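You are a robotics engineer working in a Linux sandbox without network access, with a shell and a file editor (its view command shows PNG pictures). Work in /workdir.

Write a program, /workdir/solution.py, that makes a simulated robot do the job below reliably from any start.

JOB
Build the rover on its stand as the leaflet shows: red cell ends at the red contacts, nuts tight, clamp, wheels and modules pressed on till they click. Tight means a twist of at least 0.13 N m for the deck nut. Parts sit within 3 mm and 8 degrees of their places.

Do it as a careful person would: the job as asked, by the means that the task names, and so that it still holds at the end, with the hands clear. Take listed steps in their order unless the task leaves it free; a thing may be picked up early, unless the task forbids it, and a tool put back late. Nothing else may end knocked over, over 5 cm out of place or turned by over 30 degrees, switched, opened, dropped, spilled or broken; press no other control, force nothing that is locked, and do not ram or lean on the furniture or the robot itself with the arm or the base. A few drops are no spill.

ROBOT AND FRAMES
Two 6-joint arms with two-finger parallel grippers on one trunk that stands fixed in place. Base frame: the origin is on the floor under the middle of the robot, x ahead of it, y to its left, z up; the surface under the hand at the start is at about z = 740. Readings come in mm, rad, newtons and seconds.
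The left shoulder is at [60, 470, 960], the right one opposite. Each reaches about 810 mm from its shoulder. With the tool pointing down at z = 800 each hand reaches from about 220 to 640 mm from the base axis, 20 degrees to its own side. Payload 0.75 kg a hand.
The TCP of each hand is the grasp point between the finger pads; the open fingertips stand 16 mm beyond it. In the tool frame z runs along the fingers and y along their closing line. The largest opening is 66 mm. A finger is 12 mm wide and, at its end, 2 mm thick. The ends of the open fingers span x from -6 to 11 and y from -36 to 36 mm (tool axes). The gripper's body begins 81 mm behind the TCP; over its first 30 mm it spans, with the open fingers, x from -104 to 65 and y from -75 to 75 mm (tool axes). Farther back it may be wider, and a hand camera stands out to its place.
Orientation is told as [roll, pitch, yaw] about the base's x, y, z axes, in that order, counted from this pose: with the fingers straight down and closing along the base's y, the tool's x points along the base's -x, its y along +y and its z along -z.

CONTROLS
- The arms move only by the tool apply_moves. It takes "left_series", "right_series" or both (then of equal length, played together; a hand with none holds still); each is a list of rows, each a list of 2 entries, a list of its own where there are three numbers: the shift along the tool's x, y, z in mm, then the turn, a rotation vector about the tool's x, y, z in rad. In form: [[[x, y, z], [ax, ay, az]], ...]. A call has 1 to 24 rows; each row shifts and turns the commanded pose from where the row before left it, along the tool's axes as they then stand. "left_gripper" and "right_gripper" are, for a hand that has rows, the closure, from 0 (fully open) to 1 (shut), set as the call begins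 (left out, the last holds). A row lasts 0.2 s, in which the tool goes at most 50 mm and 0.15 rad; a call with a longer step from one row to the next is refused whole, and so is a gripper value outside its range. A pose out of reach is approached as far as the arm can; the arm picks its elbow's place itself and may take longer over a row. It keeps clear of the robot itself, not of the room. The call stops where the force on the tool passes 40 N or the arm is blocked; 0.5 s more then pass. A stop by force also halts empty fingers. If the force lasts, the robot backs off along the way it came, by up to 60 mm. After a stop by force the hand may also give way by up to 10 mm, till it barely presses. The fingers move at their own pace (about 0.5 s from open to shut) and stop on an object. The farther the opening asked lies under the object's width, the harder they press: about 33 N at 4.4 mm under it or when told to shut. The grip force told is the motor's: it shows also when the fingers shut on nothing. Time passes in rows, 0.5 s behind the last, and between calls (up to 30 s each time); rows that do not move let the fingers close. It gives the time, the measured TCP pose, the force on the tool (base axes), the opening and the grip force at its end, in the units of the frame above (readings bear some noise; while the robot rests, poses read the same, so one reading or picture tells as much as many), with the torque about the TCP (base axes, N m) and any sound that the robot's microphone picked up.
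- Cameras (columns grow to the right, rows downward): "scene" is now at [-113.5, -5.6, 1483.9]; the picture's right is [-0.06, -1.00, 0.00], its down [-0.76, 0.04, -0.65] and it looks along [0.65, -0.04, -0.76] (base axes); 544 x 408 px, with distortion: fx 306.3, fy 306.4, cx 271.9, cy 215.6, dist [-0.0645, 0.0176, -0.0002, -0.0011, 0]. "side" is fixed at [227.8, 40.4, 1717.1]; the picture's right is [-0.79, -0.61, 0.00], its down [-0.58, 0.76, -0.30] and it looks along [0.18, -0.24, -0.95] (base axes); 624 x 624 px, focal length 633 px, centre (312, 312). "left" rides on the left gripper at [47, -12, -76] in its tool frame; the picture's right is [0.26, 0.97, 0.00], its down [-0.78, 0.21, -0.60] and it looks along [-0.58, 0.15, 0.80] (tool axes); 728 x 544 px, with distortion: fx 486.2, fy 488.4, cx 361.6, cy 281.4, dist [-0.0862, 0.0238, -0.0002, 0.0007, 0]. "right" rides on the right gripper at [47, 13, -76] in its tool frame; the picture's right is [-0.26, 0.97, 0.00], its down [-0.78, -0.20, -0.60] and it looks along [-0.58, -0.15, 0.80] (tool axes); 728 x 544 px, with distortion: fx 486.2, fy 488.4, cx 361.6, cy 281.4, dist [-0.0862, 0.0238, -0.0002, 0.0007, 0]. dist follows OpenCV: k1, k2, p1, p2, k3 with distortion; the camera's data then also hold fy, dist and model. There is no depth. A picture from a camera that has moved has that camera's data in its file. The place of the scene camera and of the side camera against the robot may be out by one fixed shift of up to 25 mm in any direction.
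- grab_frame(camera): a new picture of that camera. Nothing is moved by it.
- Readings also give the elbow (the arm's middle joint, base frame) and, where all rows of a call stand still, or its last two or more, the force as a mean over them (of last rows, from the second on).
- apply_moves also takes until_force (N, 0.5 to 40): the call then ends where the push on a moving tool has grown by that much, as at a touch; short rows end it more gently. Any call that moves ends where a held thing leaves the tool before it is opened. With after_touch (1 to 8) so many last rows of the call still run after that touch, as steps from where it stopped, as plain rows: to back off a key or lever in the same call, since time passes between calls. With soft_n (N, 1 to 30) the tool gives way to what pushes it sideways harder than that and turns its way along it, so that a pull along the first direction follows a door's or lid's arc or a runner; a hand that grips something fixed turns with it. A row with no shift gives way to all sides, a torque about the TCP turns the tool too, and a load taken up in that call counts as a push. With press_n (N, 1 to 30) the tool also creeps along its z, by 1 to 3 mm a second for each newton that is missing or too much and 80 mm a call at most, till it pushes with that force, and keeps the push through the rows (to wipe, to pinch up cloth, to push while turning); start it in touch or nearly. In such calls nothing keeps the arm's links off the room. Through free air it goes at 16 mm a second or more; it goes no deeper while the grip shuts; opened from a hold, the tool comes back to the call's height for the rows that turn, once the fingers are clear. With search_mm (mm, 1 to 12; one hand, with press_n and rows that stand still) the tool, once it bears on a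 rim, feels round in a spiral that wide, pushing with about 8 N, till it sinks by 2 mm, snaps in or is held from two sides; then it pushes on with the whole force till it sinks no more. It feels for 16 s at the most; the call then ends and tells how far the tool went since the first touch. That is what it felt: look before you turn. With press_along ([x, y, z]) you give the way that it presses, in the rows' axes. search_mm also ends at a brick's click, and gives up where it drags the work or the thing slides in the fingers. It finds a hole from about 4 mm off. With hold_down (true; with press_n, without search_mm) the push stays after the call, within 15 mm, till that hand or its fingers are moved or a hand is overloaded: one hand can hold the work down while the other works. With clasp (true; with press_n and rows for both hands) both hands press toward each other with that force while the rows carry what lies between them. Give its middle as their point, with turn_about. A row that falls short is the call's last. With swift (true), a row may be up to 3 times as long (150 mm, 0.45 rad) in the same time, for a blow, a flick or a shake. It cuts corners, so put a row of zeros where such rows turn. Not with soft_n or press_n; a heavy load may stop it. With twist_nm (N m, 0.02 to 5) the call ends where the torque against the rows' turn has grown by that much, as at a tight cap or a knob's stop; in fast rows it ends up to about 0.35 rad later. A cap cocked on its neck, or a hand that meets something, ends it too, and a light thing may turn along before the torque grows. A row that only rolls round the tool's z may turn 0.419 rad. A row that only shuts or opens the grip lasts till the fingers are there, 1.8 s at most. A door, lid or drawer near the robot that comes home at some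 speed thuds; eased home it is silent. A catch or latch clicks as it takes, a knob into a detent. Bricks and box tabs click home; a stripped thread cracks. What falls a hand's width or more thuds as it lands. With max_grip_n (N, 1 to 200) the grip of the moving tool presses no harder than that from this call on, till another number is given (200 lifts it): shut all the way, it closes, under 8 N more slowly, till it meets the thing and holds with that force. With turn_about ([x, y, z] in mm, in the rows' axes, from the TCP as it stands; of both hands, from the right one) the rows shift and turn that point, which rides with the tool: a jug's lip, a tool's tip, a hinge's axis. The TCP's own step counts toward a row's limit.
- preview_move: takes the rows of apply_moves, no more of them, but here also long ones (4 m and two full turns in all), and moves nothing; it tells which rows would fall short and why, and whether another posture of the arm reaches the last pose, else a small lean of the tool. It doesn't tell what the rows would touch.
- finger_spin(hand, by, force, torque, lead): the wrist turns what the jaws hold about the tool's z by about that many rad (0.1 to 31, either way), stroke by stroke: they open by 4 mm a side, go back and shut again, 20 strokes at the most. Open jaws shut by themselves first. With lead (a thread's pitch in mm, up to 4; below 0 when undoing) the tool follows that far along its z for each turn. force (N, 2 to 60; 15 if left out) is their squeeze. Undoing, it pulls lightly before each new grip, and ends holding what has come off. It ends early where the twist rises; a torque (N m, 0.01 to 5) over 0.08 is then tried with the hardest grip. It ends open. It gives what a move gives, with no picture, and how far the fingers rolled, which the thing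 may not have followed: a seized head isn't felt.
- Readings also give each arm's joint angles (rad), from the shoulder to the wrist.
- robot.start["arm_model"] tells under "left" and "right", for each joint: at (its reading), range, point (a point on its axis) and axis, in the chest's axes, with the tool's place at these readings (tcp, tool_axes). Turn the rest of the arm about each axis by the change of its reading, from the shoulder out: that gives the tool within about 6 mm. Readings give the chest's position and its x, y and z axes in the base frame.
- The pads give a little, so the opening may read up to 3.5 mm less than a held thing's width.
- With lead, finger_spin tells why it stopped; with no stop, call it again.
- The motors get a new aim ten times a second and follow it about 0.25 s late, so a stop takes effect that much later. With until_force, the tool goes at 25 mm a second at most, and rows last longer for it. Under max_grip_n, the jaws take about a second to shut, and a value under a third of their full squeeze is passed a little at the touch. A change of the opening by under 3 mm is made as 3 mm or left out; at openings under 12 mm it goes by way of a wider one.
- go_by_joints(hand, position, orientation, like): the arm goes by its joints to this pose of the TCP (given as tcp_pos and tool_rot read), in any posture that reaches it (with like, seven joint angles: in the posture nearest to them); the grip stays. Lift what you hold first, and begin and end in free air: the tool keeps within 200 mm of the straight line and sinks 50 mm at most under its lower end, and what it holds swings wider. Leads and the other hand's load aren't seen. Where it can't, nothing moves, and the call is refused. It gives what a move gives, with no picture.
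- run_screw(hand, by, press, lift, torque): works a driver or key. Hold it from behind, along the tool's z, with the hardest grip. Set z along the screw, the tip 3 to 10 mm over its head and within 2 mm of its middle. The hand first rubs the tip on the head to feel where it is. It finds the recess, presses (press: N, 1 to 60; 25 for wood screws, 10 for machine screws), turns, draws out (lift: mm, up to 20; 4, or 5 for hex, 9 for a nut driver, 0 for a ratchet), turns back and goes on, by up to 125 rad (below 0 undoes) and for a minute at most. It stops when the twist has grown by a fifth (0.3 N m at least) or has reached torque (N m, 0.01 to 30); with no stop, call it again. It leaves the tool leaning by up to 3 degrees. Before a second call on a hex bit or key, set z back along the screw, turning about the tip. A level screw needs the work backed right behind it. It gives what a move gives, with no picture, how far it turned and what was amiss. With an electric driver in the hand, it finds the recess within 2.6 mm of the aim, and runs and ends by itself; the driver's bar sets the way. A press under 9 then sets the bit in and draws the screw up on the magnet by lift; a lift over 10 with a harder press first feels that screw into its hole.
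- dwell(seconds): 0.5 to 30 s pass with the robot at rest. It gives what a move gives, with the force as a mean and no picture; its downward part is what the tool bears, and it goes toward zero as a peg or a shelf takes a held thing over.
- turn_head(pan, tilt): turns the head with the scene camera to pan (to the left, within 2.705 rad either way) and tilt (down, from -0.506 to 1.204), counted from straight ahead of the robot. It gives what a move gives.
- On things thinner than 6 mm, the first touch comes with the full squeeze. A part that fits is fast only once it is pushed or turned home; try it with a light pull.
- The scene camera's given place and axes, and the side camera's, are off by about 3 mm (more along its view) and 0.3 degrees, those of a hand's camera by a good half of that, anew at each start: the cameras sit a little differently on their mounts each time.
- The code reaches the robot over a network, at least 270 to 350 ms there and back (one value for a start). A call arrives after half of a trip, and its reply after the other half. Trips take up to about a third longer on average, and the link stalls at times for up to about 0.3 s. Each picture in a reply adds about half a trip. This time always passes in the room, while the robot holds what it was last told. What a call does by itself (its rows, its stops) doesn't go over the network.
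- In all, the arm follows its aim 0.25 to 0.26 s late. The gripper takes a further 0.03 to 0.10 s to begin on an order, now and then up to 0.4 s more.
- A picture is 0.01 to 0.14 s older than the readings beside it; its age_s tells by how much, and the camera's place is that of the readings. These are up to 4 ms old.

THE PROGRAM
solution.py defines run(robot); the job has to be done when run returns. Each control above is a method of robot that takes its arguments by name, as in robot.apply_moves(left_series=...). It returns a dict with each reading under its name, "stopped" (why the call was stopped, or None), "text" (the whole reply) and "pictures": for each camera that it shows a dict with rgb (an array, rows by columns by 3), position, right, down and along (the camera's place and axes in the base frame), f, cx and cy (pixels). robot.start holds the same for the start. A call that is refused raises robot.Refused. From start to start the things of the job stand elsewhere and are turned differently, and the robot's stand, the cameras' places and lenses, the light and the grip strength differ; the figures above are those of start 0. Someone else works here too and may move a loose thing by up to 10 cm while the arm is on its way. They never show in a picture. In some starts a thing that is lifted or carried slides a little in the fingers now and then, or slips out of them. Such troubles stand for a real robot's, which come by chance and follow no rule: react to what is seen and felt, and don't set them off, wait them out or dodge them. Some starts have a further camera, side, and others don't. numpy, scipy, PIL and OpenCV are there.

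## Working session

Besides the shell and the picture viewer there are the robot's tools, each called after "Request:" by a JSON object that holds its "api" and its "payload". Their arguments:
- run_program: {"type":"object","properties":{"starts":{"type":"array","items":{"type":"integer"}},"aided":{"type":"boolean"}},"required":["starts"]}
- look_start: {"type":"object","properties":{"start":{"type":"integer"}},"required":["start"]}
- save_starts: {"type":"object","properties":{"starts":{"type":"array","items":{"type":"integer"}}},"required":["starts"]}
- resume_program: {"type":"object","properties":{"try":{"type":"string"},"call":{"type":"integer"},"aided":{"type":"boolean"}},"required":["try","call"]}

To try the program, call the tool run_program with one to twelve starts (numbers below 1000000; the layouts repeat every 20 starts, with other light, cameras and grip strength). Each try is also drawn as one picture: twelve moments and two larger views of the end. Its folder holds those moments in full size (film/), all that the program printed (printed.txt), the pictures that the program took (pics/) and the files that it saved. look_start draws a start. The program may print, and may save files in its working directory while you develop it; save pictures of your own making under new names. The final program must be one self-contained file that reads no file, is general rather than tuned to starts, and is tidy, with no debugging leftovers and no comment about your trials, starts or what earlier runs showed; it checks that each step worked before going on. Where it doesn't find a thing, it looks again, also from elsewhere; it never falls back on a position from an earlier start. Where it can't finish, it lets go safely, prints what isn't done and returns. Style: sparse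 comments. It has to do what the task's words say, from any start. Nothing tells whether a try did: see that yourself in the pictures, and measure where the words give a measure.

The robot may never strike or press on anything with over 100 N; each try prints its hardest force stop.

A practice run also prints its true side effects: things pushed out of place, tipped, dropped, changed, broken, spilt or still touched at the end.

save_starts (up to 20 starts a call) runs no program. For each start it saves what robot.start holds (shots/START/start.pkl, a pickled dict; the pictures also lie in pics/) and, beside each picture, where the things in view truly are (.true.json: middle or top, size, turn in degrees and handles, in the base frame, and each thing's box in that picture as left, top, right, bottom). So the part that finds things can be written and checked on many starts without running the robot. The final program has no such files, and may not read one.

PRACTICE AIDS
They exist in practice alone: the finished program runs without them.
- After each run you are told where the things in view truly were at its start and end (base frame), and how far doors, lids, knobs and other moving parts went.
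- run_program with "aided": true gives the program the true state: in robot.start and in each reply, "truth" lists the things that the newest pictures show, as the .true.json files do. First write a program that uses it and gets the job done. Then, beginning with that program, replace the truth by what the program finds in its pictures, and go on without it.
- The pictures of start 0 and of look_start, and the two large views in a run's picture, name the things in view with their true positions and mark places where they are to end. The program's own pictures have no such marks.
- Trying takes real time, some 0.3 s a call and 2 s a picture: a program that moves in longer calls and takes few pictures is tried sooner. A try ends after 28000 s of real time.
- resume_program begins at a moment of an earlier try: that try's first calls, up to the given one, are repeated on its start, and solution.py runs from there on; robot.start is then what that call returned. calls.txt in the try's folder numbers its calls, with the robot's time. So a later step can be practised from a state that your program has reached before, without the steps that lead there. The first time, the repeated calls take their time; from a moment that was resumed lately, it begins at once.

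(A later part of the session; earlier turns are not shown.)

```bash
cd /workdir; wc -l src/*; ls; cat exp/cfg.json
```

```text
   142 src/a_geom.py
   153 src/b_shape.py
   236 src/c_vision.py
   240 src/d_arm.py
   170 src/e_kit.py
   314 src/f_world.py
   268 src/g_plan.py
   207 src/h_bench.py
   233 src/i_work.py
   372 src/j_build.py
  2335 total
ba.py
build.py
cal.py
exp
lib.py
models.py
mont.py
o.sh
parts.py
pics
py
runs
shots
show.py
solution.py
src
src_026
start0
sub.py
tmp
{}
```

```bash
cd /workdir; cat src/a_geom.py src/b_shape.py src/c_vision.py
```

```text
"""Builds the rover kit on its stand.

The station and the parts are described by boxes and cylinders. Their edges are fitted to the hand
cameras' pictures, which gives the true pose of the hand and of every part in the station's frame.
Lengths are in mm, angles in rad.
"""
import itertools
import re
from collections import namedtuple
from contextlib import suppress
from functools import lru_cache

import cv2
import numpy as np
from scipy.linalg import block_diag
from scipy.spatial import ConvexHull
from scipy.spatial.transform import Rotation

cv2.setNumThreads(1)
PI = np.pi
EX, EY, EZ = np.eye(3)
DOWN, ORIGIN = np.diag([-1., 1., -1.]), np.eye(4)


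class Trouble(Exception):
    """A step did not work out."""


class Stopped(Trouble):
    """The robot ended a move by itself."""


# ---------------------------------------------------------------- geometry

def rx(a):
    c, s = np.cos(a), np.sin(a)
    return np.array([[1, 0, 0], [0, c, -s], [0, s, c]])


def ry(a):
    c, s = np.cos(a), np.sin(a)
    return np.array([[c, 0, s], [0, 1, 0], [-s, 0, c]])


def rz(a):
    c, s = np.cos(a), np.sin(a)
    return np.array([[c, -s, 0], [s, c, 0], [0, 0, 1]])


def pose(p=(0, 0, 0), R=None):
    T = np.eye(4)
    T[:3, 3] = p
    if R is not None:
        T[:3, :3] = R
    return T


def inv(T):
    return pose(-T[:3, :3].T @ T[:3, 3], T[:3, :3].T)


def apply(T, P):
    return np.asarray(P, float) @ T[:3, :3].T + T[:3, 3]


def shifted(T, d):
    return pose(T[:3, 3] + d, T[:3, :3])


def spun(T, a, pivot):
    """Poses turned about upright axes through pivots."""
    out = pose(R=rz(a)) @ T
    out[..., :3, 3] += pivot - pivot @ rz(a).T
    return out


def norm(v):
    return np.linalg.norm(v, axis=-1)


def unit(v):
    return v / np.maximum(norm(v), 1e-9)[..., None]


def wrap(a, period=2 * PI):
    return (a + period / 2) % period - period / 2


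def rotation(v):
    return cv2.Rodrigues(np.asarray(v, float))[0]


def rotvec(R):
    return Rotation.from_matrix(R).as_rotvec()


def step(d):
    """Pose of a small motion [shift, rotation vector]."""
    return pose(d[:3], rotation(d[3:]))


def change(A, B):
    """The motion, in A's axes, that takes A to B."""
    D = inv(A) @ B
    return np.r_[D[:3, 3], rotvec(D[:3, :3])]


def blend(A, B, f):
    return A @ step(change(A, B) * f)


def adjoint(T):
    """Carries a small motion from T's own axes to those that T is given in."""
    R = T[:3, :3]
    return np.block([[R, np.cross(T[:3, 3], R.T).T], [np.zeros((3, 3)), R]])


def spread(shift, turn):
    return np.diag(np.r_[np.ones(3) * shift, np.ones(3) * turn] ** 2)


def sliding(shift, lever):
    """Covariance of a level slide."""
    return spread([shift, shift, .01], [1e-5, 1e-5, shift / lever])


def heading(v):
    return np.arctan2(v[1], v[0])


def angle(a, b):
    return np.arccos(np.clip(unit(np.asarray(a, float)) @ unit(np.asarray(b, float)), -1, 1))


def swing(a, b):
    """The least rotation that takes direction a to direction b."""
    axis = np.cross(a, b)
    if norm(axis) < 1e-6:
        axis = np.cross(a, EX if abs(a[0]) < .9 else EY)
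    return rotation(unit(axis) * angle(a, b))


# ---------------------------------------------------------------- shapes

BOX, ROD, LINE = range(3)
AXES = {'x': ry(PI / 2), 'y': rx(-PI / 2), 'z': np.eye(3)}


def box(x, y, z, colour, turn=0.):
    lo, hi = np.sort([x, y, z], axis=1).T
    return [(BOX, (lo + hi) / 2, rz(turn), (hi - lo) / 2, colour)]


def rod(at, span, radius, colour, axis='z'):
    """A cylinder along an axis; `at` holds its two other coordinates."""
    centre = np.insert(np.array(at, float), 'xyz'.index(axis), np.mean(span))
    return [(ROD, centre, AXES[axis], np.array([radius, radius, abs(span[1] - span[0]) / 2]), colour)]


def plate(x, y, z, r, colour):
    inner_x, inner_y = (x[0] + r, x[1] - r), (y[0] + r, y[1] - r)
    corners = [rod(at, z, r, colour)[0] for at in itertools.product(inner_x, inner_y)]
    return box(inner_x, y, z, colour) + box(x, inner_y, z, colour) + corners


def turned(solids, R):
    return [(kind, R @ centre, R @ axes, half, colour) for kind, centre, axes, half, colour in solids]


def line(a, b, z, colour):
    a, b = np.array([*a, z], float), np.array([*b, z], float)
    return [(LINE, (a + b) / 2, rz(heading(b - a)), np.array([norm(b - a) / 2, 0, 0]), colour)]


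def outline(x, y, colour, corner=6):
    return sum([line((u, y[0] + corner), (u, y[1] - corner), 0, colour) for u in x]
               + [line((x[0] + corner, v), (x[1] - corner, v), 0, colour) for v in y], [])


class Shape:
    """A union of solids, with points sampled along their bevelled edges. Blunt solids have no edges to go by."""
    PITCH = 1.2

    def __init__(self, solids, blunt=(), bevel=0.):
        self.kind, self.centre, self.axes, self.half, self.colour = (np.array(c) for c in zip(*solids, *blunt))
        self.sharp = np.arange(len(self.kind)) < len(solids)
        rows = [np.c_[np.full(len(e), i), np.arange(len(e)), e]
                for i in range(len(solids)) for e in self._edges(self.kind[i], self.half[i])]
        rows = np.vstack(rows)
        self.owner, self.rank = rows[:, 0].astype(int), rows[:, 1].astype(int)
        axes, self.bevel = self.axes[self.owner], np.minimum(bevel, .3 * self.half.min(1))[self.owner]
        self.points = self.centre[self.owner] + np.einsum('nij,nj->ni', axes, rows[:, 2:5])
        self.along, self.face_a, self.face_b = (np.einsum('nij,nj->ni', axes, rows[:, k:k + 3]) for k in (5, 8, 11))
        P = np.vstack([self.corners(i) for i in range(len(self.kind))])
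        self.hull = P[ConvexHull(P).vertices]

    def corners(self, i):
        rim = [(np.cos(t), np.sin(t)) for t in np.arange(24) * PI / 12]
        outline_ = rim if self.kind[i] == ROD else itertools.product((-1, 1), (-1, 1))
        return np.array([(x, y, z) for x, y in outline_ for z in (-1, 1)]) * self.half[i] @ self.axes[i].T + self.centre[i]

    def _run(self, half):
        n = int((2 * half - .8) / self.PITCH)
        return (np.arange(n) - (n - 1) / 2) * self.PITCH

    def _edges(self, kind, h):
        def pack(*columns):
            return np.hstack(np.broadcast_arrays(*columns))
        eye = np.eye(3)
        if kind == LINE:
            yield pack(np.outer(self._run(h[0]), EX), EX, EZ, EZ)
        elif kind == BOX:
            for k, a, b in itertools.product(range(3), (-1, 1), (-1, 1)):
                u, v = a * eye[k - 1], b * eye[k - 2]
                if h[k] > 1.1:
                    yield pack(np.outer(self._run(h[k]), eye[k]) + (u + v) * h, eye[k], u, v)
        else:
            t = np.linspace(0, 2 * PI, max(12, int(2 * PI * h[0] / self.PITCH)), endpoint=False)
            out = np.c_[np.cos(t), np.sin(t), 0 * t]
            for end in (-1, 1) if h[2] > .1 else (1,):
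                yield pack(out * h[0] + end * h[2] * EZ, np.cross(EZ, out), out, end * EZ)

    def edges(self, eye):
        """Points, tangents, owners and ranks of the edges that face an eye, and how their bevels shift them."""
        a, b = (((eye - self.points) * face).sum(1) for face in (self.face_a, self.face_b))
        share = np.where(np.minimum(a, b) > 0, .5, (a > b) == (a + b > 0))[:, None]
        inset = -self.bevel[:, None] * (share * self.face_a + (1 - share) * self.face_b)
        found = [[column[np.maximum(a, b) > 0] for column in (self.points, self.along, self.owner, self.rank, inset)]]
        for i in np.flatnonzero(self.sharp & (self.kind == ROD) & (self.half[:, 2] > 1.1)):
            e, r = (eye - self.centre[i]) @ self.axes[i], self.half[i, 0]
            if norm(e[:2]) > 1.5 * r:
                run = self._run(self.half[i, 2])
                for side in (-1, 1):
                    t = heading(e) + side * np.arccos(r / norm(e[:2]))
                    P = (np.outer(run, EZ) + [r * np.cos(t), r * np.sin(t), 0]) @ self.axes[i].T + self.centre[i]
                    found.append((P, 0 * P + self.axes[i][:, 2], np.full(len(P), i), np.arange(len(P)), 0 * P))
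        return [np.concatenate(c) for c in zip(*found)]


class Scene:
    """Placed shapes, for casting rays and measuring clearances."""

    def __init__(self, bodies):
        columns = []
        for n, (shape, T) in enumerate(bodies):
            k = shape.kind != LINE
            columns.append((shape.kind[k], apply(T, shape.centre[k]), T[:3, :3] @ shape.axes[k], shape.half[k],
                            shape.colour[k], np.full(k.sum(), n), np.flatnonzero(k)))
        self.kind, self.centre, self.axes, self.half, self.colour, self.body, self.index = (
            np.concatenate(c) for c in zip(*columns))
        self.radius = norm(self.half)

    def cast(self, eye, rays):
        """Range, solid (-1: none) and surface normal of the first hit of unit rays."""
        to = self.centre - eye
        ray, solid = np.nonzero(rays @ to.T > np.where(norm(to) > self.radius, np.sqrt(
            np.maximum((to ** 2).sum(1) - self.radius ** 2, 0)), -1e9))
        o = np.einsum('nji,nj->ni', self.axes, -to)[solid]
        d = np.einsum('nji,nj->ni', self.axes[solid], rays[ray])
        d[np.abs(d) < 1e-9] = 1e-9
        h, round_ = self.half[solid], self.kind[solid] == ROD
        near, far = -o / d - h / np.abs(d), -o / d + h / np.abs(d)
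        a, b = d[:, 0] ** 2 + d[:, 1] ** 2, o[:, 0] * d[:, 0] + o[:, 1] * d[:, 1]
        root = b * b - a * (o[:, 0] ** 2 + o[:, 1] ** 2 - h[:, 0] ** 2)
        root = np.sign(root) * np.sqrt(np.abs(root))
        near[round_, :2], far[round_, :2] = ((-b - root) / a)[round_, None], ((-b + root) / a)[round_, None]
        t = near.max(1)
        hits = np.flatnonzero((t < far.min(1)) & (t > 0))
        hits = hits[np.argsort(-t[hits])]
        first = np.full(len(rays), -1)
        first[ray[hits]] = hits
        met = first >= 0
        k = first[met]
        face = near[k].argmax(1)
        n = -np.eye(3)[face] * np.sign(d[k])
        wall = round_[k] & (face < 2)
        n[wall] = unit((o[k] + d[k] * t[k, None]) * [1, 1, 0])[wall]
        reach, which, normal = np.full(len(rays), 1e4), np.full(len(rays), -1), np.tile(EZ, (len(rays), 1))
        reach[met], which[met], normal[met] = t[k], solid[k], np.einsum('nij,nj->ni', self.axes[solid[k]], n)
        return reach, which, normal

    def distance(self, P, limit=30.):
        """Distance of each point from the nearest solid (negative inside), up to a limit."""
        gap = (P ** 2).sum(1)[:, None] - 2 * P @ self.centre.T + (self.centre ** 2).sum(1)
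        point, solid = np.nonzero(gap < (self.radius + limit) ** 2)
        q = np.einsum('nji,nj->ni', self.axes[solid], P[point] - self.centre[solid])
        round_ = self.kind[solid] == ROD
        q[round_, 0] = norm(q[round_, :2])
        q = np.abs(q) - self.half[solid]
        q[round_, 1] = -1e3
        out = np.full(len(P), float(limit))
        np.minimum.at(out, point, norm(np.maximum(q, 0)) + np.minimum(q.max(1), 0))
        return out


# ---------------------------------------------------------------- pictures

TONES = np.array([[1 / 3, 1 / 3, 1 / 3], [1., -1, 0], [0, -1, 1.]])


def tones(rgb):
    """Log brightness and two log colour ratios."""
    return np.log(np.asarray(rgb, np.float32) + 14) @ TONES.T.astype(np.float32)


def sample(image, uv):
    flat = uv.reshape(-1, 2).astype(np.float32)
    rows = np.resize(flat, (len(flat) // 512 + 1, 512, 2))
    out = cv2.remap(image, rows, None, cv2.INTER_LINEAR, borderMode=cv2.BORDER_REPLICATE)
    return out.reshape(-1, *image.shape[2:])[:len(flat)].reshape(*uv.shape[:-1], *image.shape[2:]).astype(np.float32)


class View:
    """A picture; T is its camera's pose in the frame that things are looked for in."""

    def __init__(self, picture):
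        self.rgb = cv2.GaussianBlur(np.ascontiguousarray(picture['rgb']), (0, 0), .7)
        self.focal = np.array([picture['f'], picture.get('fy', picture['f'])])
        self.middle = np.array([picture['cx'], picture['cy']])
        self.dist = np.array(picture.get('dist', np.zeros(5)), float)
        axes = np.array([picture['right'], picture['down'], picture['along']]).T
        self.T = pose(picture['position'], Rotation.from_matrix(axes).as_matrix())
        self.free = np.zeros(self.rgb.shape[:2], np.uint8)
        self.free[3:-3, 3:-3] = 1

    def pixel(self, X):
        """Pixels of points given in the camera's axes."""
        z = np.maximum(X[..., 2], 1.)
        x, y = X[..., 0] / z, X[..., 1] / z
        k1, k2, p1, p2, k3 = self.dist
        r = np.minimum(x * x + y * y, 1.5)
        return np.stack([x * k + 2 * p1 * x * y + p2 * (r + 2 * x * x),
                         y * k + 2 * p2 * x * y + p1 * (r + 2 * y * y)], -1) * self.focal + self.middle

    def project(self, P):
        return self.pixel(apply(inv(self.T), P))

    def rays(self, uv):
        K = np.array([[self.focal[0], 0, self.middle[0]], [0, self.focal[1], self.middle[1]], [0, 0, 1]])
        xy = cv2.undistortPoints(np.asarray(uv, float).reshape(-1, 1, 2), K, self.dist)[:, 0]
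        return unit(np.c_[xy, np.ones(len(xy))]) @ self.T[:3, :3].T

    def on_level(self, uv, z):
        d = self.rays(uv)
        return self.T[:3, 3] + d * ((z - self.T[2, 3]) / d[:, 2:])

    def shows(self, uv):
        u, v = np.moveaxis(np.clip(uv, 0, np.array(self.free.shape[::-1]) - 1).round().astype(int), -1, 0)
        return self.free[v, u] > 0


def shaded(scene, which, normal):
    return scene.colour[which] * (.5 + .5 * np.clip(normal[:, 2:], -.2, 1))


class Edges:
    """The visible edge points of one placed shape, each with the like edges that lie near it in a picture."""
    KEPT, FINEST = 4, .28

    def __init__(self, view, shape, T, others, reach, most=900, pitch=4.):
        eye = view.T[:3, 3]
        P, along, owner, rank, inset = shape.edges(apply(inv(T), eye))
        to_camera = inv(view.T) @ T
        X = apply(to_camera, P)
        stride = np.maximum(1, np.round(pitch * X[:, 2] / view.focal[0] / shape.PITCH))
        keep = np.flatnonzero((X[:, 2] > 20) & (rank % stride == 0) & view.shows(view.pixel(X)))
        keep = keep[np.linspace(0, len(keep) - 1, min(len(keep), int(2.5 * most))).astype(int)]
        P, along, owner, inset = P[keep], along[keep], owner[keep], inset[keep]
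        sight = apply(T, P) - eye
        far = norm(sight)
        side = np.cross(unit(sight), along @ T[:3, :3].T)
        good = norm(side) > .3
        side = unit(side) * (far / view.focal[0])[:, None]
        scene = Scene([(shape, T)] + list(others))
        thin = shape.kind[owner] == LINE
        on_own, colours = thin, []
        for s in (-.35, .35, -.9, .9):
            hit, which, normal = scene.cast(eye, unit(sight + s * side))
            own = (which >= 0) & (scene.body[which] == 0) & (scene.index[which] == owner)
            good &= own | (hit > far - (1.5 if abs(s) < .5 else 6))
            on_own = on_own | own & (abs(s) < .5)
            colours.append(tones(shaded(scene, which, normal)))
        expect = np.where(thin[:, None], tones(shape.colour[owner]), colours[3]) - colours[2]
        good &= on_own & (norm(expect) > .1)
        keep = np.flatnonzero(good)
        keep = keep[np.linspace(0, len(keep) - 1, min(len(keep), most)).astype(int)]
        self.points, self.owner, thin, self.expect = (P + inset)[keep], owner[keep], thin[keep], expect[keep]
        X = apply(to_camera, self.points)
        self.uv = view.pixel(X)
        slope = np.stack([view.pixel(X + .01 * axis) - self.uv for axis in to_camera[:3, :3].T], -1) / .01
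        tangent = unit(np.einsum('nij,nj->ni', slope, along[keep]))
        self.normal = np.c_[-tangent[:, 1], tangent[:, 0]]
        self.normal *= np.sign(np.einsum('ni,nij,nj->n', self.normal, slope, side[keep] @ T[:3, :3]))[:, None]
        coarse = np.maximum(1, self.FINEST * view.focal[0] / X[:, 2:])
        pull = np.einsum('ni,nij->nj', self.normal / coarse, slope)
        self.normal *= coarse
        self.J = np.c_[pull, np.cross(self.points, pull)]
        self._search(view, tangent, thin, reach)

    def _search(self, view, tangent, thin, reach):
        s = np.arange(-reach - 4, reach + 5)
        across = self.uv[:, None] + s[:, None] * self.normal[:, None]
        rgb = sum(sample(view.rgb, across + k * tangent[:, None]) for k in (-1.5, 0, 1.5)) / 3
        tone = tones(rgb)

        def filtered(v):
            rise = v[:, 4:-2] - v[:, 2:-4] + .5 * (v[:, 5:-1] - v[:, 1:-5])
            return np.where(thin[:, None, None], 2 * v[:, 3:-3] - v[:, 6:] - v[:, :-6], rise)
        seen, plain = filtered(tone), filtered(rgb)
        size = norm(self.expect)[:, None]
        match = (seen * self.expect[:, None]).sum(2) / size
        mid = match[:, 1:-1]
        alike = np.maximum(mid, 0) / (norm(seen[:, 1:-1]) + 1e-6)
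        merit = alike ** 2 * mid ** 2 / (mid ** 2 + (.04 + .15 * np.minimum(size, 1)) ** 2)
        merit *= (mid >= match[:, :-2]) & (mid > match[:, 2:]) & view.shows(across[:, 4:-4])
        best = np.argsort(-merit, 1)[:, :self.KEPT]
        self.merit = np.take_along_axis(merit, best, 1)
        rows = np.arange(len(best))[:, None]
        a, b, c = ((plain[rows, best + k] * plain[rows, best + 1]).sum(2) for k in range(3))
        self.offset = best - reach + np.clip((a - c) / np.minimum(2 * (a - 2 * b + c), -1e-6), -.9, .9)


class Fit:
    """Pose of a shape that agrees best with the pictures, starting from T with covariance cov (its own axes).

    The edge points together count for no more than `worth` independent ones.
    """
    NOISE = 1.6

    def __init__(self, shape, T, cov, views, others=(), tries=1200, most=900, worth=1e4):
        self.T, start = T, T
        stiff = np.linalg.inv(cov)
        self.info, self.count, self.score, self.share = np.zeros((6, 6)), 0, 0., 0.
        for first in (True, False, False):
            sets = [Edges(v, shape, self.T, others, 5, most) for v in views]
            J = np.vstack([e.J for e in sets])
            if len(J) < 8:
                return
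            reach = int(np.clip(2.5 * np.sqrt(np.percentile(((J @ cov) * J).sum(1), 70)), 5, 36))
            if first and reach > 5:
                sets = [Edges(v, shape, self.T, others, reach, most) for v in views]
            offset, merit = np.vstack([e.offset for e in sets]), np.vstack([e.merit for e in sets])
            before, excess = change(start, self.T), max(1, len(J) / worth)
            seeds = self._seeds(J, offset, merit, cov, reach, tries) if first else [np.zeros(6)]
            results = [self._settle(J, offset, merit, stiff * excess, before, d, first) for d in seeds]
            self.score, d, weight = max(results, key=lambda r: r[0])
            self.T = self.T @ step(d)
            self.info = J.T @ (J * weight[:, None]) / self.NOISE ** 2 / max(excess, len(J) / 120)
            self.count, self.share = len(J), weight.mean()
            if not first and np.percentile(np.abs(J @ d), 90) < 1:
                break

    @staticmethod
    def _seeds(J, offset, merit, cov, reach, tries):
        few = np.linspace(0, len(J) - 1, min(len(J), 300)).astype(int)
        grid = np.arange(-reach - 1, reach + 2)
        table = (merit[few, :, None] * np.exp(-.5 * ((grid - offset[few, :, None]) / (1 + reach / 10)) ** 2)).max(1)
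        table[:, [0, -1]] = 0
        z = np.random.default_rng(0).normal(size=(tries, 6)) * np.linspace(0, 1.3, tries)[:, None] ** .3
        d = z @ np.linalg.cholesky(cov).T
        moved = J[few] @ d.T
        score = np.take_along_axis(table, np.clip(moved.round().astype(int) + reach + 1, 0, len(grid) - 1), 1).sum(0)
        seeds = [np.zeros(6)]
        for _ in range(7):
            k = score.argmax()
            seeds.append(d[k])
            score[np.abs(moved - moved[:, k:k + 1]).mean(0) < 1 + reach / 12] = -1
        return seeds

    def _settle(self, J, offset, merit, stiff, before, d, wide):
        for width in (3.5, 2.8, 2.2, 1.7, 1.3, 1., 1.) if wide else (1.5, 1.2, 1., .9, .9):
            miss = offset - (J @ d)[:, None]
            like = merit / (1 + (miss / width) ** 2 / 2) ** 2
            pick = like.argmax(1)[:, None]
            weight, aim = np.take_along_axis(like, pick, 1)[:, 0], np.take_along_axis(offset, pick, 1)[:, 0]
            w = weight / (self.NOISE * width) ** 2
            d = np.linalg.solve(J.T @ (J * w[:, None]) + stiff, J.T @ (w * aim) - stiff @ before)
        return weight.sum() - (d + before) @ stiff @ (d + before) * .5, d, weight


def misfit(seen, expected, hue=.06, darker=.36, brighter=.2):
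    """How badly tones agree with the expected ones."""
    d = seen - expected
    off = (d[..., 1] ** 2 + d[..., 2] ** 2) / (hue + .2 * norm(expected[..., 1:])) ** 2
    return np.log1p((off + (d[..., 0] / np.where(d[..., 0] < 0, darker, brighter)) ** 2) / 2)


def unlikeness(seen, rgb, white):
    """Misfit of tones with a colour that may be paled by glare, or mirror the light if it is bright."""
    rgb = np.asarray(rgb, np.float32)
    plain, pale, mirror = (misfit(seen, tones(np.minimum(c, white)))
                           for c in (rgb, rgb + 34, rgb * np.where(rgb[..., :1] > 150, 2.3, .7)))
    return np.minimum(np.minimum(plain, 2.5), .15 + np.minimum(pale, mirror))


def skin(shape, T, eye, n=16):
    """Points of a placed shape that an eye sees, their colours, and the area that each stands for."""
    R = swing(EZ, T[:3, 3] - eye)
    X = (apply(T, shape.hull) - eye) @ R
    flat = X[:, :2] / np.maximum(X[:, 2:], 1)
    low, size = flat.min(0), np.ptp(flat, axis=0)
    grid = (np.indices((n, n)).reshape(2, -1).T + .5) / n * size + low
    rays = unit(np.c_[grid, np.ones(n * n)]) @ R.T
    scene = Scene([(shape, T)])
    reach, which, normal = scene.cast(eye, rays)
    met = which >= 0
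    return ((eye + rays * reach[:, None])[met], shaded(scene, which, normal)[met],
            size.prod() * (norm(T[:3, 3] - eye) / n) ** 2)


def rough_fit(shape, cov, view):
    """Where near the origin the grey, green and blue of a large shape agree best with a picture."""
    P, expected, _ = skin(shape, np.eye(4), view.T[:3, 3] * [1, 1, 0] + [0, 0, 2000], 130)
    rng, seen, expected = np.random.default_rng(0), tones(view.rgb), tones(expected)
    chance = norm(view.project(P) - view.middle) < 1.2 * norm(view.middle)
    chances = [(norm(expected - tones(colour)) < .05) * (chance + .01) for colour in (GREY, GREEN, BLUE)]
    keep = np.concatenate([rng.choice(len(P), count, p=p / p.sum()) for p, count in zip(chances, (300, 200, 150))])
    P, expected, stiff, middle = P[keep], expected[keep], np.linalg.inv(cov), np.zeros(6)
    for count in [3000] + [400] * 10:
        d = rng.multivariate_normal(middle, cov, count)
        uv = view.project(P @ Rotation.from_rotvec(d[:, 3:]).as_matrix().transpose(0, 2, 1) + d[:, None, :3])
        tone, shown = sample(seen, uv), view.shows(uv)
        white = ((tone - expected) * shown[..., None]).sum(1, keepdims=True) / (shown.sum(1)[:, None, None] + 1)
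        merit = .8 - misfit(tone - white, expected, .12, .5, .3)
        score = (merit * shown).sum(1) - ((d @ stiff) * d).sum(1)
        best = d[np.argsort(-score)[:20]]
        middle, cov = best[:5].mean(0), .15 * cov + 1.2 * np.cov(best.T)
    return step(middle), score.max() / len(P)
```

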